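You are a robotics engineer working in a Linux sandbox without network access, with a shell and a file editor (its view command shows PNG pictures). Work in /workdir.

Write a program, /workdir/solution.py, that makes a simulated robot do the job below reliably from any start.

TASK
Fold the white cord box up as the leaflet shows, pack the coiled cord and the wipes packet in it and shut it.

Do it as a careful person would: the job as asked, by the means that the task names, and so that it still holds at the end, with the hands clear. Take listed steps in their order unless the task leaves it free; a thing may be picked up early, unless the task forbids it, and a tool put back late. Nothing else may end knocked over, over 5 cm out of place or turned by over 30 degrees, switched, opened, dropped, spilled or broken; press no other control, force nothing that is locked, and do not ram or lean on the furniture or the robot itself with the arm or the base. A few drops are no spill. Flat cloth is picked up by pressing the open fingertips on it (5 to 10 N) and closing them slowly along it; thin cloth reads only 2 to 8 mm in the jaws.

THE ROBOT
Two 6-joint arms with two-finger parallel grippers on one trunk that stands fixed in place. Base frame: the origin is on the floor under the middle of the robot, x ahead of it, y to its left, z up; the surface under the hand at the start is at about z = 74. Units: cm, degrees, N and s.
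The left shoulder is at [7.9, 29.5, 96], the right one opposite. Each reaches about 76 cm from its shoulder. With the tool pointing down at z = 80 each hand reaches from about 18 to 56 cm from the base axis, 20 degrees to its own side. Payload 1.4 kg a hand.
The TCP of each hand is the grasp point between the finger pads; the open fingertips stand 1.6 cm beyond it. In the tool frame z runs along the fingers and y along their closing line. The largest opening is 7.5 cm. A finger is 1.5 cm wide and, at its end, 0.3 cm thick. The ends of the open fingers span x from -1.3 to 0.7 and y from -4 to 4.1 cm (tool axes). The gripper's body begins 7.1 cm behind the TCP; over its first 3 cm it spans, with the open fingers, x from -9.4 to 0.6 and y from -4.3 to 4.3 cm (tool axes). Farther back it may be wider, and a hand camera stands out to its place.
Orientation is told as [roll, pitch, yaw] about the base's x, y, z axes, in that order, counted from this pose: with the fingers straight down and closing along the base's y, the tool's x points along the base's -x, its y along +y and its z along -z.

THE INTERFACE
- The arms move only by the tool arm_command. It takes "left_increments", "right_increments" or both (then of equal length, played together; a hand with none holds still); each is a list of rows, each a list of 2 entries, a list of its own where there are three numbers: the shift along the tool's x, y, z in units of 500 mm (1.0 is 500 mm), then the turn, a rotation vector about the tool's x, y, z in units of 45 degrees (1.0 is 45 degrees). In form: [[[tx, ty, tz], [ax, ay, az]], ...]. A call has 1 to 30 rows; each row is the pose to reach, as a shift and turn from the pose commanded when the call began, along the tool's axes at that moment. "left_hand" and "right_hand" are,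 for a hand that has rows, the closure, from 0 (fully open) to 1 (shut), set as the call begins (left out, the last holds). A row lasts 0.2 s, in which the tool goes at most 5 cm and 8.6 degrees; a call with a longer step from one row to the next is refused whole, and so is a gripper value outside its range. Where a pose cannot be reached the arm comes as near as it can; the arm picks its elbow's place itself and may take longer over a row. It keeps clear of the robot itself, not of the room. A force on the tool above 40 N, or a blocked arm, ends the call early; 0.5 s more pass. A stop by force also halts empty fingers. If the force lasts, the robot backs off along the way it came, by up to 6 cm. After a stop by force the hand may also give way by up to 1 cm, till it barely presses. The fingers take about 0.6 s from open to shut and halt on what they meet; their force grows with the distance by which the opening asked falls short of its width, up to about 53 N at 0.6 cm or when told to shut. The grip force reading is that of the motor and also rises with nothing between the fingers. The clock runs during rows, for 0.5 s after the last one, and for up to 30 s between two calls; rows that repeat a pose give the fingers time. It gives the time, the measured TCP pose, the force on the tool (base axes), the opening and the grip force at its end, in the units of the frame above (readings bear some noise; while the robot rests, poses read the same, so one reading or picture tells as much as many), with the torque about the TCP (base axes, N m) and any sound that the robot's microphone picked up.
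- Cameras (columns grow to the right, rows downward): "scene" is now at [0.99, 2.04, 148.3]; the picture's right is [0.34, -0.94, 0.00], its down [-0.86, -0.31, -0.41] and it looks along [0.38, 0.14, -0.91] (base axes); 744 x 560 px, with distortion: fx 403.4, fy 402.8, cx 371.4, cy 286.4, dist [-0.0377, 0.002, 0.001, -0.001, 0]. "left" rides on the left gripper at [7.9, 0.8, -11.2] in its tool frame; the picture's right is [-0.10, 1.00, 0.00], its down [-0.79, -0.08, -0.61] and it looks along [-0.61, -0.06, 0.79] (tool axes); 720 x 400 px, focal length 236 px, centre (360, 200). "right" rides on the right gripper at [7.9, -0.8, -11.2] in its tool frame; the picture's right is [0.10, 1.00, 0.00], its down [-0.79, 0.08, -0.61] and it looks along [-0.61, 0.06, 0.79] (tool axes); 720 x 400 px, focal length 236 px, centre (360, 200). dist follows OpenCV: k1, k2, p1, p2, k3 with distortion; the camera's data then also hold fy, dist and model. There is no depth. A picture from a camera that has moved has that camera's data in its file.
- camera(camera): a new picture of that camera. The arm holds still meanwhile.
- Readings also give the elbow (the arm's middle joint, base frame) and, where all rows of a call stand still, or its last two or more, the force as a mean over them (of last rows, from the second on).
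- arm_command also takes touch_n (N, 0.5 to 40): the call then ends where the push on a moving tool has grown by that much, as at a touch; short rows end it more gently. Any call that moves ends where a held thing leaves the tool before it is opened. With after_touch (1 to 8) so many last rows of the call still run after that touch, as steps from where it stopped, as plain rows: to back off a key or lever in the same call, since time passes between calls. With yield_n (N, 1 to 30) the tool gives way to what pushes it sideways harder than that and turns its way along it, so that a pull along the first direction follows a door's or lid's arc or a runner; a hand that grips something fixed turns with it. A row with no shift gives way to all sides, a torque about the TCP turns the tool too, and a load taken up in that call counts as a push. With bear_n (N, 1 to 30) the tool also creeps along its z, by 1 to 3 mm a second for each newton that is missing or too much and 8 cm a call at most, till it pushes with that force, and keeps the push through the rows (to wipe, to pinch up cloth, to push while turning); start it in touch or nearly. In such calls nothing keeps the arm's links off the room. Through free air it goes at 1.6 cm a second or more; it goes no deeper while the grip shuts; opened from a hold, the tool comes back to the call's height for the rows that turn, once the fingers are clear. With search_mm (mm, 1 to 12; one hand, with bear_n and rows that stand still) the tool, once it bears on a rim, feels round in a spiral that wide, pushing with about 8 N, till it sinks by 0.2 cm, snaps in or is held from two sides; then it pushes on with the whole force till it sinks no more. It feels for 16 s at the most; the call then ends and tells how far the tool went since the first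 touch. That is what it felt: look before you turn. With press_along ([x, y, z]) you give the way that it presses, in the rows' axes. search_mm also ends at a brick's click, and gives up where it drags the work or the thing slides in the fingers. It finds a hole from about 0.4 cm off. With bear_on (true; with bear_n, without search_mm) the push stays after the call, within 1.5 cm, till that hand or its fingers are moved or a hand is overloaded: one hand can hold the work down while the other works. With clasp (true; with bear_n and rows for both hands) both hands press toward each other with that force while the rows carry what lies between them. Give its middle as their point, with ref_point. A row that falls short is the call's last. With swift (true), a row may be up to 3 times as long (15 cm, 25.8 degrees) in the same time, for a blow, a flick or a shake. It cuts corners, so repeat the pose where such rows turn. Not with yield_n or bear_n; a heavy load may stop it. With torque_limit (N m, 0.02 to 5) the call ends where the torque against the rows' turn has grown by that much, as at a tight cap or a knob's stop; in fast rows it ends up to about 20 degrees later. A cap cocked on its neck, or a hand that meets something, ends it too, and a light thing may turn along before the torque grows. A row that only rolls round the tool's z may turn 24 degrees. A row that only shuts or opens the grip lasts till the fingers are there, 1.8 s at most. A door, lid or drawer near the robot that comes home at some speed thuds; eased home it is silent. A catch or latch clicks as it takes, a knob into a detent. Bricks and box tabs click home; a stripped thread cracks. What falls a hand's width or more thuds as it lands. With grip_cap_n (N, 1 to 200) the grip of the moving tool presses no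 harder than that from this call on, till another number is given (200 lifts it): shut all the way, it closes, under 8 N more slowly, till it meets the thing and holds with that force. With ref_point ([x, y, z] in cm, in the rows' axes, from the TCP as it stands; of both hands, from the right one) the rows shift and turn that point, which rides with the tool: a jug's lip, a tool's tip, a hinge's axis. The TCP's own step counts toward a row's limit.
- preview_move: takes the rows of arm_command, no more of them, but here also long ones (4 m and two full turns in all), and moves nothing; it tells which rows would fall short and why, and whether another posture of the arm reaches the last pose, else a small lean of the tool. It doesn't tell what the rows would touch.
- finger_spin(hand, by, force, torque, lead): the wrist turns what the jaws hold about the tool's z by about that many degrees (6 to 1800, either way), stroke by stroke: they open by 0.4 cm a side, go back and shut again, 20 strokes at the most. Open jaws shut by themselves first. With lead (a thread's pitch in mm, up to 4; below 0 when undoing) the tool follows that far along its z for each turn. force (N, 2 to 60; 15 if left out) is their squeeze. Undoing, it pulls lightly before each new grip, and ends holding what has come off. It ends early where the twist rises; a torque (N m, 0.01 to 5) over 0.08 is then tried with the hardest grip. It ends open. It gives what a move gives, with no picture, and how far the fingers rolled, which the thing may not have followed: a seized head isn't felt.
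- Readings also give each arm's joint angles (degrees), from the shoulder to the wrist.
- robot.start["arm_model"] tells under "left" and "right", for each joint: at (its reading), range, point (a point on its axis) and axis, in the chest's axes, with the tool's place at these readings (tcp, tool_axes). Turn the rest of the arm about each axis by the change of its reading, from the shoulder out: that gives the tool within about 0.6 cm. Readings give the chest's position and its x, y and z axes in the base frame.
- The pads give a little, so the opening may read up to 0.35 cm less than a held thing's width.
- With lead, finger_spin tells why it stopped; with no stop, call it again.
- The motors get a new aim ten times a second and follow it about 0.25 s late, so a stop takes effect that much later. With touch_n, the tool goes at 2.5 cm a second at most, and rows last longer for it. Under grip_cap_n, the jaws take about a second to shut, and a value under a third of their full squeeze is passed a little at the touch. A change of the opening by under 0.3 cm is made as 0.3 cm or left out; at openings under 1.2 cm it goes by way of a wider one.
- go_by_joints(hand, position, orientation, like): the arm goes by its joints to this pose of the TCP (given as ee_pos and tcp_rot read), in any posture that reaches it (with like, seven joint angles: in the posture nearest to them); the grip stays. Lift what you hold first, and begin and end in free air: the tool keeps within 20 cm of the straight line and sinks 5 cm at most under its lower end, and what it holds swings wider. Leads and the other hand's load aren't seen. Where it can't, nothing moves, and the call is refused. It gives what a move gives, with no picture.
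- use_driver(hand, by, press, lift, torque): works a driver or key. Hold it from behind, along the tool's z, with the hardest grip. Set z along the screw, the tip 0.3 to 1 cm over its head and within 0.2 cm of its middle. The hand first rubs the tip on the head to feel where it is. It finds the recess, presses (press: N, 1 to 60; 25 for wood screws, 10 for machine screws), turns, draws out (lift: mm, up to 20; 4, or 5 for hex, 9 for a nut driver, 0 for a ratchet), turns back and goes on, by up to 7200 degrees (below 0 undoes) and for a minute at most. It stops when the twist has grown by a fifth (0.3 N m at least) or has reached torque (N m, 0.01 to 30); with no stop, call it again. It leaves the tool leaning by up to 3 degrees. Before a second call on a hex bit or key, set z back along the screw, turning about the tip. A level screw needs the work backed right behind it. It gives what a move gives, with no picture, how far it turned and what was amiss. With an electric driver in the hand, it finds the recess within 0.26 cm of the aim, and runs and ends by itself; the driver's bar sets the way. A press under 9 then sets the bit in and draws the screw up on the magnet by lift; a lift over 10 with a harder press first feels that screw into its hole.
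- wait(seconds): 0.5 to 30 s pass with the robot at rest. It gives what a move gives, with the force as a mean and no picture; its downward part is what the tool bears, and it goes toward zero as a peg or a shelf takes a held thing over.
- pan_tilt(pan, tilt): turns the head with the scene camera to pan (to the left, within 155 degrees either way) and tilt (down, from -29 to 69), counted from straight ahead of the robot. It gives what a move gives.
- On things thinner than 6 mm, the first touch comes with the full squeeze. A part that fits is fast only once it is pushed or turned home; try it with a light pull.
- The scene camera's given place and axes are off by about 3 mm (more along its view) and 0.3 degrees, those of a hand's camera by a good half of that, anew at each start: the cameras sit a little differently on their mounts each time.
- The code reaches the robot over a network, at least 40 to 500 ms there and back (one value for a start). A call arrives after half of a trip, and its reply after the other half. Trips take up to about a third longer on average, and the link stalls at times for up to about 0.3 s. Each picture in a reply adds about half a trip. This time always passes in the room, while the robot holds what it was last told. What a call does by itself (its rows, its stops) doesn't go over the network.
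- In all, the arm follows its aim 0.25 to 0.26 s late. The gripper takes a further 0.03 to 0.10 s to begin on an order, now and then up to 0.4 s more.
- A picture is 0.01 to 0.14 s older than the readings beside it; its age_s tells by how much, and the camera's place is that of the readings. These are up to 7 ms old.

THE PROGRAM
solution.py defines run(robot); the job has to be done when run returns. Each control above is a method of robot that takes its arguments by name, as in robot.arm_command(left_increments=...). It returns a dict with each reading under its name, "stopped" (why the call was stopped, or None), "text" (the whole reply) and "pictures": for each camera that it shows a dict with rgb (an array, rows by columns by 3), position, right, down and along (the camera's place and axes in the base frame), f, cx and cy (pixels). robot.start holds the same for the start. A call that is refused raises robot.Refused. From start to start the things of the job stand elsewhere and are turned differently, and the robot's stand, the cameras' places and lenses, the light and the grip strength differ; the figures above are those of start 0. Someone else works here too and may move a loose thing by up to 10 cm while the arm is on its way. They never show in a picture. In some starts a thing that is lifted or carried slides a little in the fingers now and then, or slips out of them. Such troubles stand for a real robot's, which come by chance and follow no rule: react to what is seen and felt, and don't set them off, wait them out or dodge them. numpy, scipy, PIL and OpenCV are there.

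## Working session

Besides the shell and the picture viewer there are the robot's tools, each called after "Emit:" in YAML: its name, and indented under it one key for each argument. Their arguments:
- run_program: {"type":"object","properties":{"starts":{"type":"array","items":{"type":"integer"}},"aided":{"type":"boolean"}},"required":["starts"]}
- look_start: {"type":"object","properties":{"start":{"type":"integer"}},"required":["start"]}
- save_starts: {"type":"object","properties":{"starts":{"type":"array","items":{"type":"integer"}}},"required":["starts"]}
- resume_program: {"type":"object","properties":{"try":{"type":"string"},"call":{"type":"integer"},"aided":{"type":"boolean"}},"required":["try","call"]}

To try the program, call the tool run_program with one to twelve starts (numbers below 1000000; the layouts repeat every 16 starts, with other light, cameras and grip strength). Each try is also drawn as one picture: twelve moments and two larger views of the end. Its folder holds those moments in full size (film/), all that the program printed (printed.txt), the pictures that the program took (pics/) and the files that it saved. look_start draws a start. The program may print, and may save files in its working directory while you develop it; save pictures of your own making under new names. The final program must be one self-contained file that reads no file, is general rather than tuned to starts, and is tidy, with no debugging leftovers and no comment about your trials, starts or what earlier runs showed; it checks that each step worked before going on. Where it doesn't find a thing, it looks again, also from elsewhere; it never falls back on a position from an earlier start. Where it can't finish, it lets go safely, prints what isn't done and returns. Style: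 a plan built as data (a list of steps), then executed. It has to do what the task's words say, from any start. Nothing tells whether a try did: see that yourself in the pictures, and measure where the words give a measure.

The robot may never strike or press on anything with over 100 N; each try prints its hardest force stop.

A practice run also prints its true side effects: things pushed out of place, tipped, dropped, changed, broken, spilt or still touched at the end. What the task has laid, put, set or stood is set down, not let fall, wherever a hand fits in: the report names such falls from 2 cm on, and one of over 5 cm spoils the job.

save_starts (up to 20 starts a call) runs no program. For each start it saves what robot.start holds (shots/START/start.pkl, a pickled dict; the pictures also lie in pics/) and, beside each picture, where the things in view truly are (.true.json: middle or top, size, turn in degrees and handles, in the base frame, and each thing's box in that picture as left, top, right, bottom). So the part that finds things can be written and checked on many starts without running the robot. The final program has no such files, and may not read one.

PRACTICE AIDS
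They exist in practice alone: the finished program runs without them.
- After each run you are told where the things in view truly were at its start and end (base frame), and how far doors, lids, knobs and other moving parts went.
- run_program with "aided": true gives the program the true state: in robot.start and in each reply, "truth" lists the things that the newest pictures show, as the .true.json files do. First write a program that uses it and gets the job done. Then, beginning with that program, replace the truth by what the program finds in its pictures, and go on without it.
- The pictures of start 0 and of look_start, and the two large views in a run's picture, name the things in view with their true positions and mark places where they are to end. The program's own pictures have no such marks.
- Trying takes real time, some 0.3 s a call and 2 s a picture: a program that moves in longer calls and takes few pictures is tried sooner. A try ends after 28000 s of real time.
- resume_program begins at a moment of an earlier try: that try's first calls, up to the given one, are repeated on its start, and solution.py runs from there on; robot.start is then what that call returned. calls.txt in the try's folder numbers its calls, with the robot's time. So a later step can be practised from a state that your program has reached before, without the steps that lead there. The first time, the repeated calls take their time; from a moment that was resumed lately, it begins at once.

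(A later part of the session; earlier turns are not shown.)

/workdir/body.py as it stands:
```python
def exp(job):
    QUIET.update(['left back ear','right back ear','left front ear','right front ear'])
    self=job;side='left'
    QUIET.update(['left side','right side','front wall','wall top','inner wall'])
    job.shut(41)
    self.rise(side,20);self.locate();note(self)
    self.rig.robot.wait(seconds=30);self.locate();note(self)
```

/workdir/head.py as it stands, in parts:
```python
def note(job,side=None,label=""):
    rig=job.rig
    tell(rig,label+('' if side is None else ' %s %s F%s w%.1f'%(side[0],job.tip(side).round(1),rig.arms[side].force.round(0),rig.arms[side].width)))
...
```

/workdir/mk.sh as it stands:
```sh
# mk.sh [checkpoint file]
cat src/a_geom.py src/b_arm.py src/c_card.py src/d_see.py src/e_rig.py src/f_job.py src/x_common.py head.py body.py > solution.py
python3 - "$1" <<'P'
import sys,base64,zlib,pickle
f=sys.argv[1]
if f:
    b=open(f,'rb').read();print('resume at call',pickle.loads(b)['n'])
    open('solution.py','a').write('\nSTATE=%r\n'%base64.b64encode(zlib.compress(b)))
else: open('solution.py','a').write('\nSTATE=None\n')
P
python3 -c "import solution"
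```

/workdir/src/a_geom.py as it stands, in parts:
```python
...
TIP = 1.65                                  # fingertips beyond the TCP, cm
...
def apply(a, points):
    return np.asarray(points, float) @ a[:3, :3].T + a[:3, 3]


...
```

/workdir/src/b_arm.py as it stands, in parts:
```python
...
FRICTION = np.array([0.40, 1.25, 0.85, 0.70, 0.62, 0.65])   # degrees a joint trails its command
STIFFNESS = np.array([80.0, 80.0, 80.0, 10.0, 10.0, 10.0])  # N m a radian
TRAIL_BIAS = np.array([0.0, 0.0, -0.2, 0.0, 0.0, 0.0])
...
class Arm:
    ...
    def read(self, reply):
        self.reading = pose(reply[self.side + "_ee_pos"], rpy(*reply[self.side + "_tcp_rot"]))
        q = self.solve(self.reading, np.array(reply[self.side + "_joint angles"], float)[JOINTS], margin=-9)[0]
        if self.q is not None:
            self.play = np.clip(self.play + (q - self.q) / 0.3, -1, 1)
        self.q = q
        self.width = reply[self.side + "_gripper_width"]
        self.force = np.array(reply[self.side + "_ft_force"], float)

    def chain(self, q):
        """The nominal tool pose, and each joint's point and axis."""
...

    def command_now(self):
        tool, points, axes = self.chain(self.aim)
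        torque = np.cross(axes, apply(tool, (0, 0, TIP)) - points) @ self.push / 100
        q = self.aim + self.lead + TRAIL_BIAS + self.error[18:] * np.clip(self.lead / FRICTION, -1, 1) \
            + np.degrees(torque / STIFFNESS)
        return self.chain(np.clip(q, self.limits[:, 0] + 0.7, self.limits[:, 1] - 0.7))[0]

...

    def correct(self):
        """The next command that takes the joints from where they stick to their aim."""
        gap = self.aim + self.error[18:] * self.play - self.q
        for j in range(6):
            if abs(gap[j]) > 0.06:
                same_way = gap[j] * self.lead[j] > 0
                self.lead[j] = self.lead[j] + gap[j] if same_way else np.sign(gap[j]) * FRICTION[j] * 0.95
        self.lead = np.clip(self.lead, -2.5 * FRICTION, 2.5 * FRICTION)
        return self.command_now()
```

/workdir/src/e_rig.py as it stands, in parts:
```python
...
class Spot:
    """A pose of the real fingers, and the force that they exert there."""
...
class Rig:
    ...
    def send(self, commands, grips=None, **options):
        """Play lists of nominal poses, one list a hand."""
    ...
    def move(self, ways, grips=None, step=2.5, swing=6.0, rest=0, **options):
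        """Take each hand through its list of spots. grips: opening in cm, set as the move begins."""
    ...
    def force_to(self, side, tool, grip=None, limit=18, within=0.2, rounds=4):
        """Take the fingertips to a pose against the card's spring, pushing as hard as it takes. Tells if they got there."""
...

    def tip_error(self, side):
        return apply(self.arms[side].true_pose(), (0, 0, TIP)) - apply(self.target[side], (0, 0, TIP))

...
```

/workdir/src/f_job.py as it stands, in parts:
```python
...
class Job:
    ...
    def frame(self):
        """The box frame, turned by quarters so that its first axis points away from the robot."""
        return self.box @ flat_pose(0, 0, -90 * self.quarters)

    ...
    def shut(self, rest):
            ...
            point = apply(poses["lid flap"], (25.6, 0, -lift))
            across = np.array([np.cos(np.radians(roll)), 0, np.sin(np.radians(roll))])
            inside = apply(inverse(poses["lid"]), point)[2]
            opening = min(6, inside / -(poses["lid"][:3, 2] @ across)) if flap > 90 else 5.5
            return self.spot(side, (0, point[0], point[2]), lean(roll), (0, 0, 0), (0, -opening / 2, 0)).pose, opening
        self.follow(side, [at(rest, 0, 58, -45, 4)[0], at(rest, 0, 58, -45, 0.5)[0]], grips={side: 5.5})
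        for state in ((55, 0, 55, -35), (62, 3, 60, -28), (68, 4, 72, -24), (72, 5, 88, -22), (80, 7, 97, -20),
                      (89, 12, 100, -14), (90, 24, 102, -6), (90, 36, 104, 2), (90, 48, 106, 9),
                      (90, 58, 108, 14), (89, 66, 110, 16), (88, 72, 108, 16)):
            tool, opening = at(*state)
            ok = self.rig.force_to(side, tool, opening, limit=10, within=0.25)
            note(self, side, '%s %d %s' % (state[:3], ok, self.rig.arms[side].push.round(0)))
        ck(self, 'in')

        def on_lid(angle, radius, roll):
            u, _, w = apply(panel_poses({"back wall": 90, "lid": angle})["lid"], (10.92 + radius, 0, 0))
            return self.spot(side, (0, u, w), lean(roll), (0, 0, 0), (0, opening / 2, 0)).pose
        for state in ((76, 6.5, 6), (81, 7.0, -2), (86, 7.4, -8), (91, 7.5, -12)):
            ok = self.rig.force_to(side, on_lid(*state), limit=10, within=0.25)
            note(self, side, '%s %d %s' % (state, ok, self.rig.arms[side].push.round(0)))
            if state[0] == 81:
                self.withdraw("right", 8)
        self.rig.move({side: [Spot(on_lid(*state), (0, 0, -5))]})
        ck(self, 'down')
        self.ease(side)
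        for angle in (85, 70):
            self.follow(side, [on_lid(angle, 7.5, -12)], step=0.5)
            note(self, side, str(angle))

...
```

Emit:
resume_program:
  try: "052_start4"
  call: 464
  aided: true

```text
start 4: the program ran to its end; ended at 915 s after 63 calls; force stops 0; side effects: none; picture: runs/055_start4/film.png
truly, at the start (base frame, cm): white cord box middle [37.6, 4.7, 74.1], turned -91.0 degrees; coiled cord middle [48.0, 26.0, 74.8], turned 103.0 degrees; white cord box inside top [37.8, 4.7, 74.3], turned -91.0 degrees; wipes packet middle [33.4, -21.0, 74.8], turned 142.0 degrees; white cord box right front ear middle [28.6, -6.0, 74.1], turned to -0.0 degrees (shut 90.0, open 0.0); white cord box right side middle [37.5, -6.1, 74.1], turned to -0.0 degrees (shut 90.0, open 0.0); white cord box right back ear middle [46.0, -6.1, 74.1], turned to 0.0 degrees (shut 90.0, open 0.0); white cord box front wall middle [29.0, 4.8, 74.1], turned to -0.0 degrees (shut 90.0, open 0.0); white cord box left front ear middle [28.9, 15.5, 74.1], turned to -0.0 degrees (shut 90.0, open 0.0); white cord box wall top middle [26.3, 4.8, 74.1], turned to -0.0 degrees (shut 90.0, open 0.0); white cord box inner wall middle [23.6, 4.8, 74.1], turned to 0.0 degrees (shut 90.0, open 0.0); white cord box left side middle [37.7, 15.5, 74.1], turned to -0.0 degrees (shut 90.0, open 0.0); white cord box back wall middle [46.2, 4.6, 74.1], turned to -0.0 degrees (shut 90.0, open 0.0); white cord box right lid wing middle [54.5, -5.2, 74.1], turned to 0.0 degrees (shut 90.0, open 0.0); white cord box left back ear middle [46.3, 15.3, 74.1], turned to 0.0 degrees (shut 90.0, open 0.0); white cord box lid middle [54.3, 4.5, 74.1], turned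 to -0.0 degrees (shut 90.0, open 0.0)
truly, at the end (base frame, cm): white cord box middle [32.6, 0.8, 74.1], turned 1.0 degrees; coiled cord middle [47.7, 42.6, 74.8], turned 100.0 degrees; white cord box inside top [32.6, 1.0, 74.3], turned 1.0 degrees; wipes packet middle [51.4, -22.1, 74.8], turned 179.0 degrees; white cord box wall top middle [32.6, -5.1, 78.9], turned to 81.2 degrees (shut 90.0, open 0.0); white cord box lid flap middle [32.5, 7.1, 90.0], turned to 61.0 degrees (shut 90.0, open 0.0); white cord box front wall middle [32.6, -5.5, 76.5], turned to 89.4 degrees (shut 90.0, open 0.0); white cord box left front ear middle [27.1, -5.2, 76.6], turned to 89.6 degrees (shut 90.0, open 0.0); white cord box inner wall middle [32.6, -4.8, 76.6], turned to 97.8 degrees (shut 90.0, open 0.0); white cord box lid middle [32.5, 9.5, 83.5], turned to 45.3 degrees (shut 90.0, open 0.0); white cord box left side middle [24.1, 0.7, 76.5], turned to 88.7 degrees (shut 90.0, open 0.0); white cord box left lid wing middle [24.5, 7.6, 83.6], turned to 89.3 degrees (shut 90.0, open 0.0); white cord box right lid wing middle [40.5, 7.8, 83.6], turned to 87.1 degrees (shut 90.0, open 0.0); white cord box right side middle [41.0, 0.9, 76.5], turned to 88.8 degrees (shut 90.0, open 0.0); white cord box left back ear middle [26.7, 6.7, 76.6], turned to 89.3 degrees (shut 90.0, open 0.0); white cord box right back ear middle [38.3, 6.9, 76.6], turned to 89.1 degrees (shut 90.0, open 0.0)
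truly, parts that move: white cord box right front ear turns from 90 (shut) to 0 (open) degrees: -0 at the start, -0 to -0 on the way, -0 at the end; white cord box right side turns from 90 (shut) to 0 (open) degrees: -0 at the start, -0 to 88.8 on the way, 88.8 at the end; white cord box right back ear turns from 90 (shut) to 0 (open) degrees: 0 at the start, 0 to 91.1 on the way, 89.1 at the end; white cord box front wall turns from 90 (shut) to 0 (open) degrees: -0 at the start, -0 to 89.8 on the way, 89.4 at the end; white cord box left front ear turns from 90 (shut) to 0 (open) degrees: -0 at the start, -0 to 90.1 on the way, 89.6 at the end; white cord box wall top turns from 90 (shut) to 0 (open) degrees: -0 at the start, -0 to 81.2 on the way, 81.2 at the end; white cord box inner wall turns from 90 (shut) to 0 (open) degrees: 0 at the start, 0 to 98.1 on the way, 97.8 at the end; white cord box left side turns from 90 (shut) to 0 (open) degrees: -0 at the start, -0 to 88.8 on the way, 88.7 at the end
holder r [-3.9  6.1  4.9] F[ 1. -2. 11.] w0.0 | B41 Rw87 P50 | 32.5 2.9 74.1 y89.8 t0
(55, 0, 55) 1 [0. 0. 0.] l [ 0.2 16.6 14.8] F[ 0.  1. -4.] w5.5 | B56 Lw89 Rw87 P50 | 32.5 3.0 74.1 y89.8 t0
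(62, 3, 60) 1 [0. 0. 0.] l [ 0.1 13.8 16. ] F[ 0.  1. -3.] w5.5 | B66 D3 Lw89 Rw87 P50 | 32.5 3.0 74.1 y89.8 t0
(68, 4, 72) 1 [0. 0. 0.] l [ 0.  11.3 16.2] F[-6.  3.  1.] w5.5 | B72 D4 Lw89 Rw87 P61 | 32.5 3.0 74.1 y89.8 t0
(72, 5, 88) 1 [ 0.  1. -2.] l [ 0.1  9.7 15.6] F[-4.  2.  3.] w5.5 | B74 D6 Lw89 Rw87 P82 | 32.5 3.0 74.1 y89.8 t0
(80, 7, 97) 1 [ 0.  1. -2.] l [ 0.1  6.3 15.3] F[-5.  4.  3.] w3.3 | B81 D8 Lw89 Rw87 P97 | 32.5 3.0 74.1 y89.8 t0
(89, 12, 100) 1 [ 0.  1. -2.] l [ 0.1  2.8 14.6] F[-5.  4.  2.] w3.3 | B91 D13 Lw89 Rw87 P98 | 32.5 3.0 74.1 y89.8 t0
(90, 24, 102) 1 [ 0.  1. -2.] l [ 0.1  0.7 13.3] F[-4.  4.  2.] w3.6 | B90 D27 Lw89 Rw87 P99 | 32.5 3.0 74.1 y89.8 t0
(90, 36, 104) 1 [ 0.  2. -2.] l [ 0.1 -0.5 11.9] F[-4.  4.  2.] w3.6 | B86 D42 Lw89 Rw87 P99 | 32.5 3.0 74.1 y89.8 t0
(90, 48, 106) 1 [-0.  1. -4.] l [ 0.  -1.4 10. ] F[-5.  5.  3.] w4.0 | B80 D60 Lw89 Rw87 P97 | 32.5 3.0 74.1 y89.8 t0
(90, 58, 108) 1 [0. 3. 1.] l [ 0.  -2.3  8.3] F[-2. -0. -0.] w4.1 | B84 D69 Lw89 Rw87 P97 | 32.5 3.0 74.1 y89.8 t0
(89, 66, 110) 1 [-0.  3. -4.] l [ 0.1 -2.   7.1] F[-3.  1.  2.] w4.6 | B85 D74 Lw89 Rw87 P105 | 32.5 3.0 74.1 y90.0 t0
(88, 72, 108) 0 [-0.  2.  4.] l [ 0.  -1.8  5.9] F[ 0. -0. -0.] w5.2 | B86 D80 Lw89 Rw87 P105 | 32.5 3.0 74.1 y90.0 t0
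[in] | B86 D80 Lw89 Rw87 P105 | 32.5 3.0 74.1 y90.0 t0
(76, 6.5, 6) 0 [-0. -1. -7.] l [-0.  -2.5  6.9] F[ 0. -1.  7.] w5.2 | B85 D75 Lw89 Rw87 P88 | 32.5 3.0 74.1 y90.0 t0
(81, 7.0, -2) 0 [ -0.  -3. -10.] l [-0.2 -2.6  7.1] F[-1.  2. 12.] w5.2 | B85 D75 Lw89 Rw87 P88 | 32.5 3.0 74.1 y90.0 t0
(86, 7.4, -8) 0 [ 0. -4. -9.] l [-0.3 -2.7  7.3] F[-0.  4. 15.] w5.2 | B85 D75 Lw89 Rw87 P87 | 32.5 3.0 74.1 y90.0 t0
(91, 7.5, -12) 0 [ 0. -4. -9.] l [-0.2 -2.7  7.4] F[ 2.  3. 18.] w5.2 | B85 D75 Lw89 Rw87 P86 | 32.5 3.0 74.1 y90.0 t0
[down] | B85 D75 Lw89 Rw87 P86 | 32.5 3.0 74.1 y89.8 t0
85 l [-0.2 -2.6  7.6] F[-5.  4.  3.] w5.2 | B85 D75 Lw89 Rw87 P86 | 32.5 3.0 74.1 y89.8 t0
70 l [ 0.2 -2.9  8.2] F[-2.  1. -2.] w5.2 | B87 D72 Lw89 Rw87 P61 | 32.5 2.9 74.1 y89.8 t0
 | D45 Lw89 Rw87 P61 | 32.6 0.8 74.1 y90.6 t0
 | D45 Lw89 Rw87 P61 | 32.6 0.8 74.1 y90.6 t0
```

```bash
cd /workdir && python3 - <<'E'
s=open('src/f_job.py').read()
s=s.replace('''            ok = self.rig.force_to(side, tool, opening, limit=10, within=0.25)
            note(self, side, '%s %d %s' % (state[:3], ok, self.rig.arms[side].push.round(0)))''','''            push = self.frame[:3, :3] @ (0, 1, -2.5) * (state[2] > 70)
            self.rig.move({side: [Spot(tool, push)]}, {side: opening}, step=0.6)
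            note(self, side, '%s %s' % (state[:3], self.rig.tip_error(side).round(1)))''')
s=s.replace('''        for state in ((76, 6.5, 6), (81, 7.0, -2), (86, 7.4, -8), (91, 7.5, -12)):
            ok = self.rig.force_to(side, on_lid(*state), limit=10, within=0.25)
            note(self, side, '%s %d %s' % (state, ok, self.rig.arms[side].push.round(0)))
            if state[0] == 81:''','''        for state in ((78, 6.2, 8), (82, 6.6, 0), (86, 7.0, -6), (91, 7.3, -12)):
            self.rig.move({side: [Spot(on_lid(*state), (0, 0, -3))]}, step=0.6)
            note(self, side, '%s %s' % (state, self.rig.tip_error(side).round(1)))
            if state[0] == 82:''')
s=s.replace("(89, 66, 110, 16), (88, 72, 108, 16)):","(88, 68, 110, 15), (87, 75, 106, 14)):")
open('src/f_job.py','w').write(s)
E
sh mk.sh runs/052_start4/ck_moved.pkl
```

```text
resume at call 464
```

Emit:
resume_program:
  try: "052_start4"
  call: 464
  aided: true

```text
start 4: the program ran to its end; ended at 892 s after 37 calls; force stops 0; side effects: none; picture: runs/056_start4/film.png
truly, at the start (base frame, cm): white cord box middle [37.6, 4.7, 74.1], turned -91.0 degrees; coiled cord middle [48.0, 26.0, 74.8], turned 103.0 degrees; white cord box inside top [37.8, 4.7, 74.3], turned -91.0 degrees; wipes packet middle [33.4, -21.0, 74.8], turned 142.0 degrees; white cord box right front ear middle [28.6, -6.0, 74.1], turned to -0.0 degrees (shut 90.0, open 0.0); white cord box right side middle [37.5, -6.1, 74.1], turned to -0.0 degrees (shut 90.0, open 0.0); white cord box right back ear middle [46.0, -6.1, 74.1], turned to 0.0 degrees (shut 90.0, open 0.0); white cord box front wall middle [29.0, 4.8, 74.1], turned to -0.0 degrees (shut 90.0, open 0.0); white cord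 box left front ear middle [28.9, 15.5, 74.1], turned to -0.0 degrees (shut 90.0, open 0.0); white cord box wall top middle [26.3, 4.8, 74.1], turned to -0.0 degrees (shut 90.0, open 0.0); white cord box inner wall middle [23.6, 4.8, 74.1], turned to 0.0 degrees (shut 90.0, open 0.0); white cord box left side middle [37.7, 15.5, 74.1], turned to -0.0 degrees (shut 90.0, open 0.0); white cord box back wall middle [46.2, 4.6, 74.1], turned to -0.0 degrees (shut 90.0, open 0.0); white cord box right lid wing middle [54.5, -5.2, 74.1], turned to 0.0 degrees (shut 90.0, open 0.0); white cord box left back ear middle [46.3, 15.3, 74.1], turned to 0.0 degrees (shut 90.0, open 0.0); white cord box lid middle [54.3, 4.5, 74.1], turned to -0.0 degrees (shut 90.0, open 0.0)
truly, at the end (base frame, cm): white cord box middle [32.7, 1.2, 74.1], turned -1.0 degrees; coiled cord middle [47.7, 42.6, 74.8], turned 100.0 degrees; white cord box inside top [32.7, 1.4, 74.3], turned -1.0 degrees; wipes packet middle [51.4, -22.1, 74.8], turned 179.0 degrees; white cord box wall top middle [32.6, -4.7, 78.9], turned to 81.1 degrees (shut 90.0, open 0.0); white cord box front wall middle [32.6, -5.0, 76.5], turned to 89.5 degrees (shut 90.0, open 0.0); white cord box lid flap middle [32.8, 8.6, 90.2], turned to 56.9 degrees (shut 90.0, open 0.0); white cord box left front ear middle [27.1, -4.6, 76.6], turned to 89.6 degrees (shut 90.0, open 0.0); white cord box inner wall middle [32.7, -4.3, 76.6], turned to 97.9 degrees (shut 90.0, open 0.0); white cord box left side middle [24.3, 1.4, 76.5], turned to 88.7 degrees (shut 90.0, open 0.0); white cord box lid middle [32.9, 10.4, 83.5], turned to 42.5 degrees (shut 90.0, open 0.0); white cord box left lid wing middle [24.9, 8.8, 83.7], turned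 to 89.4 degrees (shut 90.0, open 0.0); white cord box right lid wing middle [40.9, 8.6, 83.7], turned to 87.1 degrees (shut 90.0, open 0.0); white cord box right side middle [41.2, 1.1, 76.5], turned to 88.8 degrees (shut 90.0, open 0.0); white cord box left back ear middle [27.0, 7.2, 76.6], turned to 90.0 degrees (shut 90.0, open 0.0); white cord box right back ear middle [38.6, 7.1, 76.6], turned to 90.0 degrees (shut 90.0, open 0.0)
truly, parts that move: white cord box right front ear turns from 90 (shut) to 0 (open) degrees: -0 at the start, -0 to -0 on the way, -0 at the end; white cord box right side turns from 90 (shut) to 0 (open) degrees: -0 at the start, -0 to 88.8 on the way, 88.8 at the end; white cord box right back ear turns from 90 (shut) to 0 (open) degrees: 0 at the start, 0 to 91.1 on the way, 90 at the end; white cord box front wall turns from 90 (shut) to 0 (open) degrees: -0 at the start, -0 to 89.8 on the way, 89.5 at the end; white cord box left front ear turns from 90 (shut) to 0 (open) degrees: -0 at the start, -0 to 90.1 on the way, 89.6 at the end; white cord box wall top turns from 90 (shut) to 0 (open) degrees: -0 at the start, -0 to 81.1 on the way, 81.1 at the end; white cord box inner wall turns from 90 (shut) to 0 (open) degrees: 0 at the start, 0 to 98.1 on the way, 97.9 at the end; white cord box left side turns from 90 (shut) to 0 (open) degrees: -0 at the start, -0 to 88.8 on the way, 88.7 at the end
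holder r [-3.9  6.1  4.9] F[ 1. -2. 11.] w0.0 | B41 Rw87 P50 | 32.5 2.9 74.1 y89.8 t0
(55, 0, 55) [ 0.1 -0.   0.1] l [ 0.1 16.5 14.9] F[ 0.  1. -3.] w5.5 | B56 Lw89 Rw87 P50 | 32.5 3.0 74.1 y89.8 t0
(62, 3, 60) [ 0.1 -0.   0.1] l [ 0.1 13.8 16. ] F[ 1.  1. -3.] w5.5 | B66 D3 Lw89 Rw87 P50 | 32.5 3.0 74.1 y89.8 t0
(68, 4, 72) [ 0.1  0.5 -0.5] l [ 0.1 11.9 15.6] F[-6.  3.  1.] w5.5 | B68 D5 Lw89 Rw87 P76 | 32.5 3.0 74.1 y89.8 t0
(72, 5, 88) [ 0.1  0.5 -0.2] l [ 0.1 10.3 15.3] F[-4.  4.  2.] w5.5 | B72 D7 Lw89 Rw87 P89 | 32.5 3.0 74.1 y89.8 t0
(80, 7, 97) [ 0.1  0.3 -0.1] l [ 0.1  6.5 15.3] F[-5.  4.  3.] w3.3 | B80 D9 Lw89 Rw87 P99 | 32.5 3.0 74.1 y89.8 t0
(89, 12, 100) [ 0.2 -0.1  0. ] l [ 0.2  2.8 14.5] F[-4.  3.  2.] w3.3 | B91 D13 Lw89 Rw87 P100 | 32.5 3.0 74.1 y89.8 t0
(90, 24, 102) [ 0.1 -0.2  0. ] l [ 0.1  0.7 13.3] F[-4.  4.  1.] w3.6 | B91 D27 Lw89 Rw87 P99 | 32.5 3.0 74.1 y89.8 t0
(90, 36, 104) [ 0.1 -0.4  0.1] l [ 0.1 -0.9 11.9] F[-5.  4.  4.] w3.6 | B90 D38 Lw89 Rw87 P99 | 32.5 3.0 74.1 y89.8 t0
(90, 48, 106) [ 0.1 -0.5 -0.1] l [ 0.1 -2.1  9.9] F[-5.  5.  2.] w4.0 | B89 D52 Lw89 Rw87 P98 | 32.5 3.0 74.1 y89.8 t0
(90, 58, 108) [ 0.1 -0.5 -0.3] l [ 0.1 -2.6  8.1] F[-6.  6.  1.] w4.4 | B84 D70 Lw89 Rw87 P90 | 32.5 3.0 74.1 y89.8 t0
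(88, 68, 110) [ 0.2 -0.8  0.1] l [ 0.2 -2.7  7.2] F[ 1. -3.  6.] w4.8 | B85 D74 Lw89 Rw87 P87 | 32.5 3.0 74.1 y89.8 t0
(87, 75, 106) [ 0.1 -0.7  0.6] l [ 0.1 -2.4  6.7] F[ 4. -9.  5.] w5.8 | B85 D75 Lw89 Rw87 P87 | 32.5 3.0 74.1 y89.8 t0
[in] | B85 D75 Lw89 Rw87 P87 | 32.5 3.0 74.1 y89.8 t0
(78, 6.2, 8) [0.1 0.2 0.9] l [ 0.1 -2.5  6.7] F[ 4. -6.  6.] w5.8 | B85 D75 Lw89 Rw87 P87 | 32.5 3.0 74.1 y89.8 t0
(82, 6.6, 0) [0.  0.7 1.1] l [ 0.  -2.5  7. ] F[ 4. -6.  7.] w5.8 | B85 D75 Lw89 Rw87 P87 | 32.5 3.0 74.1 y90.0 t0
(86, 7.0, -6) [-0.   1.1  1.4] l [-0.  -2.5  7.2] F[ 3. -3.  9.] w5.8 | B85 D75 Lw89 Rw87 P86 | 32.5 3.0 74.1 y90.0 t0
(91, 7.3, -12) [-0.1  1.3  2. ] l [-0.1 -2.6  7.4] F[ 3. -0. 13.] w5.8 | B85 D75 Lw89 Rw87 P86 | 32.5 3.0 74.1 y89.8 t0
[down] | B85 D75 Lw89 Rw87 P86 | 32.5 3.0 74.1 y89.8 t0
85 l [ 0.1 -3.3  7.7] F[-5.  5.  1.] w5.8 | B90 D70 Lw89 Rw87 P57 | 32.5 2.9 74.1 y90.0 t0
70 l [ 0.2 -3.4  8. ] F[ 0.  0. -3.] w5.8 | B90 D69 Lw89 Rw87 P57 | 32.5 2.8 74.1 y90.0 t0
 | D42 Lw89 Rw87 P57 | 32.7 1.2 74.1 y89.0 t0
 | D42 Lw89 Rw87 P57 | 32.7 1.2 74.1 y89.0 t0
```

```bash
cd /workdir && python3 - <<'E'
s=open('src/b_arm.py').read()
a=s.index('    def command_now(self):');b=s.index('    def correct(self):')
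s=s[:a]+'''    def give(self):
        """Degrees that each joint gives way for each newton at the fingertips."""
        tool, points, axes = self.chain(self.aim)
        return np.degrees(np.cross(axes, apply(tool, (0, 0, TIP)) - points) / 100 / STIFFNESS[:, None])

    def command_now(self):
        self.sent = self.aim + self.lead + self.error[18:] * np.clip(self.lead / FRICTION, -1, 1) + self.give() @ self.push
        return self.chain(np.clip(self.sent + TRAIL_BIAS, self.limits[:, 0] + 0.7, self.limits[:, 1] - 0.7))[0]

    def tip_stiffness(self):
        """Force at the fingertips for each cm that they are pushed aside."""
        tool, points, axes = self.chain(self.aim)
        levers = np.cross(axes, apply(tool, (0, 0, TIP)) - points)
        return np.linalg.inv(levers.T @ (levers / STIFFNESS[:, None]) / 100)

    def adapt(self, limit):
        """Tell the load on the fingertips from the joints' friction, and aim anew with it."""
        give, ahead = self.give(), self.sent - self.q
        load = np.clip(give @ self.push, ahead - FRICTION, ahead + FRICTION)
        load = np.where(self.moved * np.sign(self.lead) > 0.1, ahead - np.sign(self.lead) * FRICTION, load)
        push = np.linalg.lstsq(give / FRICTION[:, None], load / FRICTION, rcond=None)[0]
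        rest = np.clip(load - give @ push, -FRICTION, FRICTION)
        self.push = push * min(1, limit / (np.linalg.norm(push) + 1e-9))
        gap = self.aim + self.error[18:] * self.play - self.q
        self.lead = np.sign(np.where(np.abs(gap) > 0.06, gap, self.lead)) * FRICTION + 0.9 * rest
        return self.command_now()

'''+s[b:]
s=s.replace('''        if self.q is not None:
            self.play = np.clip(self.play + (q - self.q) / 0.3, -1, 1)
''','''        self.moved = np.zeros(6) if self.q is None else q - self.q
        self.play = np.clip(self.play + self.moved / 0.3, -1, 1)
''')
open('src/b_arm.py','w').write(s)
s=open('src/e_rig.py').read()
s=s.replace('''    def tip_error(self, side):''','''    def press_to(self, side, tool, grip=None, limit=18, within=0.2, rounds=4):
        """Take the fingertips to a pose against the card's spring, pushing as hard as it takes. Tells if they got there."""
        arm = self.arms[side]
        self.move({side: [Spot(tool, arm.push)]}, None if grip is None else {side: grip}, step=0.5)
        for _ in range(rounds):
            if np.linalg.norm(self.tip_error(side)) < within:
                return True
            self.send({side: [arm.adapt(limit)] * 2})
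            print('      ', self.tip_error(side).round(2), arm.push.round(1))
        return np.linalg.norm(self.tip_error(side)) < within

    def tip_error(self, side):''')
open('src/e_rig.py','w').write(s)
s=open('src/f_job.py').read()
s=s.replace('''            push = self.frame[:3, :3] @ (0, 1, -2.5) * (state[2] > 70)
            self.rig.move({side: [Spot(tool, push)]}, {side: opening}, step=0.6)
''','''            self.rig.press_to(side, tool, opening, limit=10)
''')
s=s.replace("(90, 58, 108, 14), (88, 68, 110, 15), (87, 75, 106, 14)):","(89, 56, 110, 13), (88, 64, 112, 15), (87, 70, 112, 15), (87, 75, 108, 15)):")
s=s.replace('''((78, 6.2, 8), (82, 6.6, 0), (86, 7.0, -6), (91, 7.3, -12)):
            self.rig.move({side: [Spot(on_lid(*state), (0, 0, -3))]}, step=0.6)''','''((78, 6.6, 8), (82, 7.2, 0), (86, 7.4, -6), (91, 7.5, -12)):
            self.rig.move({side: [Spot(on_lid(*state), (0, 0, -4))]}, step=0.6)''')
open('src/f_job.py','w').write(s)
E
sh mk.sh runs/052_start4/ck_moved.pkl
```

```text
resume at call 464
```

Emit:
resume_program:
  try: "052_start4"
  call: 464
  aided: true

```text
start 4: the program ran to its end; ended at 918 s after 62 calls; force stops 0; side effects: none; picture: runs/057_start4/film.png
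truly, at the start (base frame, cm): white cord box middle [37.6, 4.7, 74.1], turned -91.0 degrees; coiled cord middle [48.0, 26.0, 74.8], turned 103.0 degrees; white cord box inside top [37.8, 4.7, 74.3], turned -91.0 degrees; wipes packet middle [33.4, -21.0, 74.8], turned 142.0 degrees; white cord box right front ear middle [28.6, -6.0, 74.1], turned to -0.0 degrees (shut 90.0, open 0.0); white cord box right side middle [37.5, -6.1, 74.1], turned to -0.0 degrees (shut 90.0, open 0.0); white cord box right back ear middle [46.0, -6.1, 74.1], turned to 0.0 degrees (shut 90.0, open 0.0); white cord box front wall middle [29.0, 4.8, 74.1], turned to -0.0 degrees (shut 90.0, open 0.0); white cord box left front ear middle [28.9, 15.5, 74.1], turned to -0.0 degrees (shut 90.0, open 0.0); white cord box wall top middle [26.3, 4.8, 74.1], turned to -0.0 degrees (shut 90.0, open 0.0); white cord box inner wall middle [23.6, 4.8, 74.1], turned to 0.0 degrees (shut 90.0, open 0.0); white cord box left side middle [37.7, 15.5, 74.1], turned to -0.0 degrees (shut 90.0, open 0.0); white cord box back wall middle [46.2, 4.6, 74.1], turned to -0.0 degrees (shut 90.0, open 0.0); white cord box right lid wing middle [54.5, -5.2, 74.1], turned to 0.0 degrees (shut 90.0, open 0.0); white cord box left back ear middle [46.3, 15.3, 74.1], turned to 0.0 degrees (shut 90.0, open 0.0); white cord box lid middle [54.3, 4.5, 74.1], turned to -0.0 degrees (shut 90.0, open 0.0)
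truly, at the end (base frame, cm): white cord box middle [32.5, 3.0, 74.1], turned 0.0 degrees; coiled cord middle [47.7, 42.6, 74.8], turned 100.0 degrees; white cord box inside top [32.5, 3.1, 74.3], turned 0.0 degrees; wipes packet middle [51.4, -22.1, 74.8], turned 179.0 degrees; white cord box wall top middle [32.5, -3.0, 78.9], turned to 81.2 degrees (shut 90.0, open 0.0); white cord box front wall middle [32.5, -3.3, 76.5], turned to 89.5 degrees (shut 90.0, open 0.0); white cord box left front ear middle [27.0, -3.0, 76.5], turned to 89.6 degrees (shut 90.0, open 0.0); white cord box inner wall middle [32.5, -2.6, 76.6], turned to 97.8 degrees (shut 90.0, open 0.0); white cord box lid flap middle [32.5, -2.2, 76.5], turned to 85.0 degrees (shut 90.0, open 0.0); white cord box lid middle [32.5, 3.7, 78.6], turned to 94.7 degrees (shut 90.0, open 0.0); white cord box left side middle [24.1, 3.0, 76.5], turned to 89.7 degrees (shut 90.0, open 0.0); white cord box left lid wing middle [24.5, 3.5, 76.9], turned to 89.1 degrees (shut 90.0, open 0.0); white cord box right lid wing middle [40.5, 3.4, 76.9], turned to 87.8 degrees (shut 90.0, open 0.0); white cord box right side middle [40.9, 2.9, 76.5], turned to 89.7 degrees (shut 90.0, open 0.0); white cord box back wall middle [32.5, 9.3, 76.5], turned to 87.6 degrees (shut 90.0, open 0.0); white cord box left back ear middle [26.8, 8.9, 76.5], turned to 90.3 degrees (shut 90.0, open 0.0)
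truly, parts that move: white cord box right front ear turns from 90 (shut) to 0 (open) degrees: -0 at the start, -0 to -0 on the way, -0 at the end; white cord box right side turns from 90 (shut) to 0 (open) degrees: -0 at the start, -0 to 89.7 on the way, 89.7 at the end; white cord box right back ear turns from 90 (shut) to 0 (open) degrees: 0 at the start, 0 to 91.1 on the way, 90.3 at the end; white cord box front wall turns from 90 (shut) to 0 (open) degrees: -0 at the start, -0 to 90.1 on the way, 89.5 at the end; white cord box left front ear turns from 90 (shut) to 0 (open) degrees: -0 at the start, -0 to 90.4 on the way, 89.6 at the end; white cord box wall top turns from 90 (shut) to 0 (open) degrees: -0 at the start, -0 to 81.2 on the way, 81.2 at the end; white cord box inner wall turns from 90 (shut) to 0 (open) degrees: 0 at the start, 0 to 98.1 on the way, 97.8 at the end; white cord box left side turns from 90 (shut) to 0 (open) degrees: -0 at the start, -0 to 89.7 on the way, 89.7 at the end
1 y89.8 t0
       [ 0.08 -0.23  0.18] [ 0.7  0.5 -4.6]
       [ 0.03  0.11 -0.2 ] [ 0.7  0.9 -4. ]
       [ 0.   -0.11 -0.03] [ 0.4  1.1 -3.8]
(89, 12, 100) [ 0.  -0.1 -0. ] l [ 0.   2.9 14.5] F[-5.  4.  2.] w3.3 | B90 D15 Lw89 Rw87 P102 | 32.5 3.0 74.1 y89.6 t0
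       [ 0.09  0.21 -0.12] [ 0.2  0.7 -4.1]
       [ 0.06  0.19 -0.12] [ 0.1  0.3 -4.2]
       [ 0.01  0.15 -0.19] [-0.2  0.3 -3.4]
       [ 0.02  0.09 -0.12] [-0.2  0.  -3.3]
(90, 24, 102) [ 0.   0.1 -0.1] l [ 0.   1.  13.1] F[ 7. -4.  2.] w3.6 | B91 D22 Lw89 Rw87 P110 | 32.5 3.0 74.1 y89.7 t0
       [ 0.09 -0.18  0.01] [-0.1  0.9 -2.4]
       [-0.04 -0.17 -0.1 ] [-0.1  1.4 -2.5]
(90, 36, 104) [-0.  -0.2 -0.1] l [-0.  -0.7 11.7] F[-5.  4.  2.] w3.6 | B90 D39 Lw89 Rw87 P104 | 32.5 3.0 74.1 y89.8 t0
(90, 48, 106) [-0.  -0.1  0. ] l [-0.  -1.7 10.1] F[-4.  6.  2.] w4.0 | B89 D50 Lw89 Rw87 P104 | 32.5 3.0 74.1 y89.8 t0
(89, 56, 110) [-0.   0.   0.1] l [-0.  -1.8  8.9] F[-4.  6.  1.] w4.0 | B83 D64 Lw89 Rw87 P103 | 32.5 3.0 74.1 y89.8 t0
       [ 0.04 -0.3  -0.19] [ 0.1  1.8 -3.4]
       [ 0.05 -0.16 -0.21] [ 0.1  2.3 -2. ]
       [ 0.01 -0.05 -0.05] [ 0.1  2.6 -0.4]
(88, 64, 112) [ 0.  -0.  -0.1] l [ 0.  -1.9  7.7] F[-6.  3.  0.] w4.3 | B84 D71 Lw89 Rw87 P105 | 32.5 3.0 74.1 y89.8 t0
       [-0.07  0.15  0.11] [ 0.2  2.4 -1.2]
(87, 70, 112) [-0.1  0.1  0.1] l [-0.1 -1.6  7. ] F[-1. -4.  5.] w4.8 | B85 D72 Lw89 Rw87 P111 | 32.5 3.0 74.1 y89.8 t0
       [-0.05  0.13  0.16] [ 0.2  2.1 -3.5]
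       [-0.04  0.05 -0.17] [ 0.2  2.  -4.1]
(87, 75, 108) [-0.   0.  -0.2] l [-0.  -1.6  5.9] F[-1. -1.  5.] w5.6 | B86 D78 Lw89 Rw87 P107 | 32.5 3.0 74.1 y90.0 t0
[in] | B86 D79 Lw89 Rw87 P107 | 32.5 3.0 74.1 y90.0 t0
(78, 6.6, 8) [-0.   0.9 -0.5] l [-0.  -2.1  5.5] F[ 5. -6.  2.] w5.6 | B86 D84 Lw89 Rw87 P103 | 32.5 3.0 74.1 y90.0 t0
(82, 7.2, 0) [-0.1  1.4 -0.3] l [-0.1 -2.3  5.7] F[ 5. -6.  2.] w5.7 | B88 D84 Lw89 Rw87 P98 | 32.5 3.0 74.1 y90.0 t0
(86, 7.4, -6) [-0.1  1.4 -0.5] l [-0.1 -2.5  5.3] F[ 5. -4.  2.] w5.6 | B88 D90 Lw89 Rw88 P89 | 32.5 3.0 74.1 y90.0 t0
(91, 7.5, -12) [-0.1  1.5 -0.4] l [-0.1 -2.5  5.1] F[ 4. -3.  2.] w5.6 | B89 D93 Lw89 Rw88 P87 | 32.5 3.0 74.1 y90.0 t0
[down] | B90 D94 Lw89 Rw88 P87 | 32.5 3.0 74.1 y90.0 t0
85 l [ 0.3 -3.7  6. ] F[ 0. -0. -3.] w5.6 | B88 D95 Lw89 Rw88 P85 | 32.5 3.0 74.1 y89.8 t0
70 l [ 0.2 -3.5  7.9] F[-1. -1. -3.] w5.6 | B88 D95 Lw89 Rw88 P85 | 32.5 3.0 74.1 y89.8 t0
 | B88 D95 Lw89 Rw88 P85 | 32.5 3.0 74.1 y89.8 t0
 | B88 D95 Lw89 Rw88 P85 | 32.5 3.0 74.1 y89.8 t0
```

```bash
cd /workdir && ls runs/057_start4/pics | tail -3; python3 -c "
from PIL import Image
im=Image.open('runs/057_start4/film/'+sorted(__import__('os').listdir('runs/057_start4/film'))[-1]);print(im.size)
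im.crop((220,200,480,400)).resize((1040,800),Image.LANCZOS).save('v/a.png')"
```

```text
591_scene.png
594_scene.json
594_scene.png
(640, 400)
```

View /workdir/v/a.png

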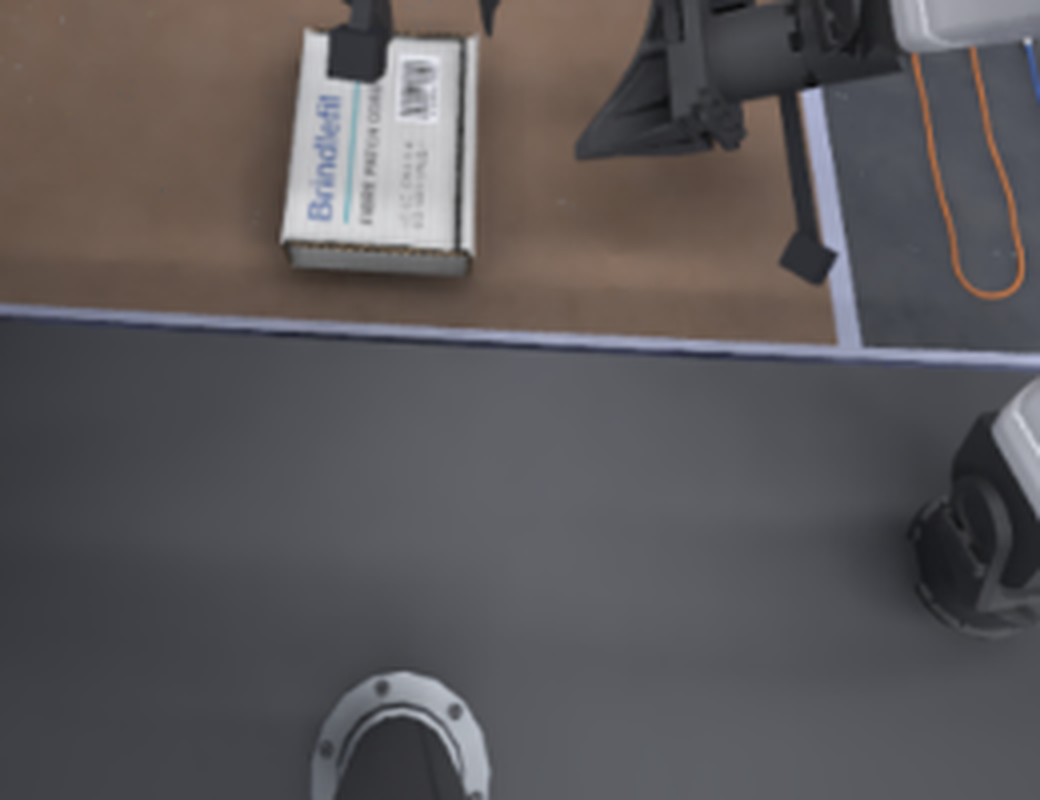

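```bash
cd /workdir && mkdir -p old && cp -r src old/src_v1 && for r in 035 038 040 049 050 051 052 057; do echo $r $(ls runs/${r}_start4/pics | grep scene.png | tr '\n' ' '); done; cat runs/057_start4/pics/594_scene.json; ls shots/4 shots/4/pics
```

```text
035 151_scene.png 174_scene.png 197_scene.png 213_scene.png 221_scene.png
038 197_scene.png 215_scene.png 232_scene.png 234_scene.png 240_scene.png 254_scene.png 262_scene.png 303_scene.png 324_scene.png
040 264_scene.png 305_scene.png 326_scene.png
049 424_scene.png 446_scene.png
050 490_scene.png
051 492_scene.png 527_scene.png
052 510_scene.png 527_scene.png 535_scene.png
057 591_scene.png 594_scene.png
{"position": [2.07, 0.35, 148.97], "right": [0.0525, -0.9986, 0.0], "down": [-0.864, -0.0454, -0.5014], "along": [0.5007, 0.0263, -0.8652], "f": 374.0, "cx": 371.4, "cy": 286.4, "fy": 373.4, "dist": [-0.0377, 0.002, 0.001, -0.001, 0], "model": "radial", "age_s": 0.108}shots/4:
pics
start.pkl

shots/4/pics:
000_left.json
000_left.png
000_left.true.json
000_right.json
000_right.png
000_right.true.json
000_scene.json
000_scene.png
000_scene.true.json
```

```bash
cd /workdir && python3 - <<'E'
from PIL import Image,ImageDraw
F=['035_start4/pics/151','035_start4/pics/174','035_start4/pics/197','035_start4/pics/213','038_start4/pics/232','038_start4/pics/254','038_start4/pics/262','038_start4/pics/303','040_start4/pics/326','049_start4/pics/424','049_start4/pics/446','052_start4/pics/510']
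out=Image.new('RGB',(4*480,3*400))
for i,f in enumerate(F):
    im=Image.open('runs/'+f+'_scene.png').convert('RGB').crop((230,170,530,420)).resize((480,400),Image.LANCZOS)
    ImageDraw.Draw(im).text((3,3),f,fill=(255,255,0));out.paste(im,(i%4*480,i//4*400))
out.save('v/a.png')
E
```

```text
(no output)
```

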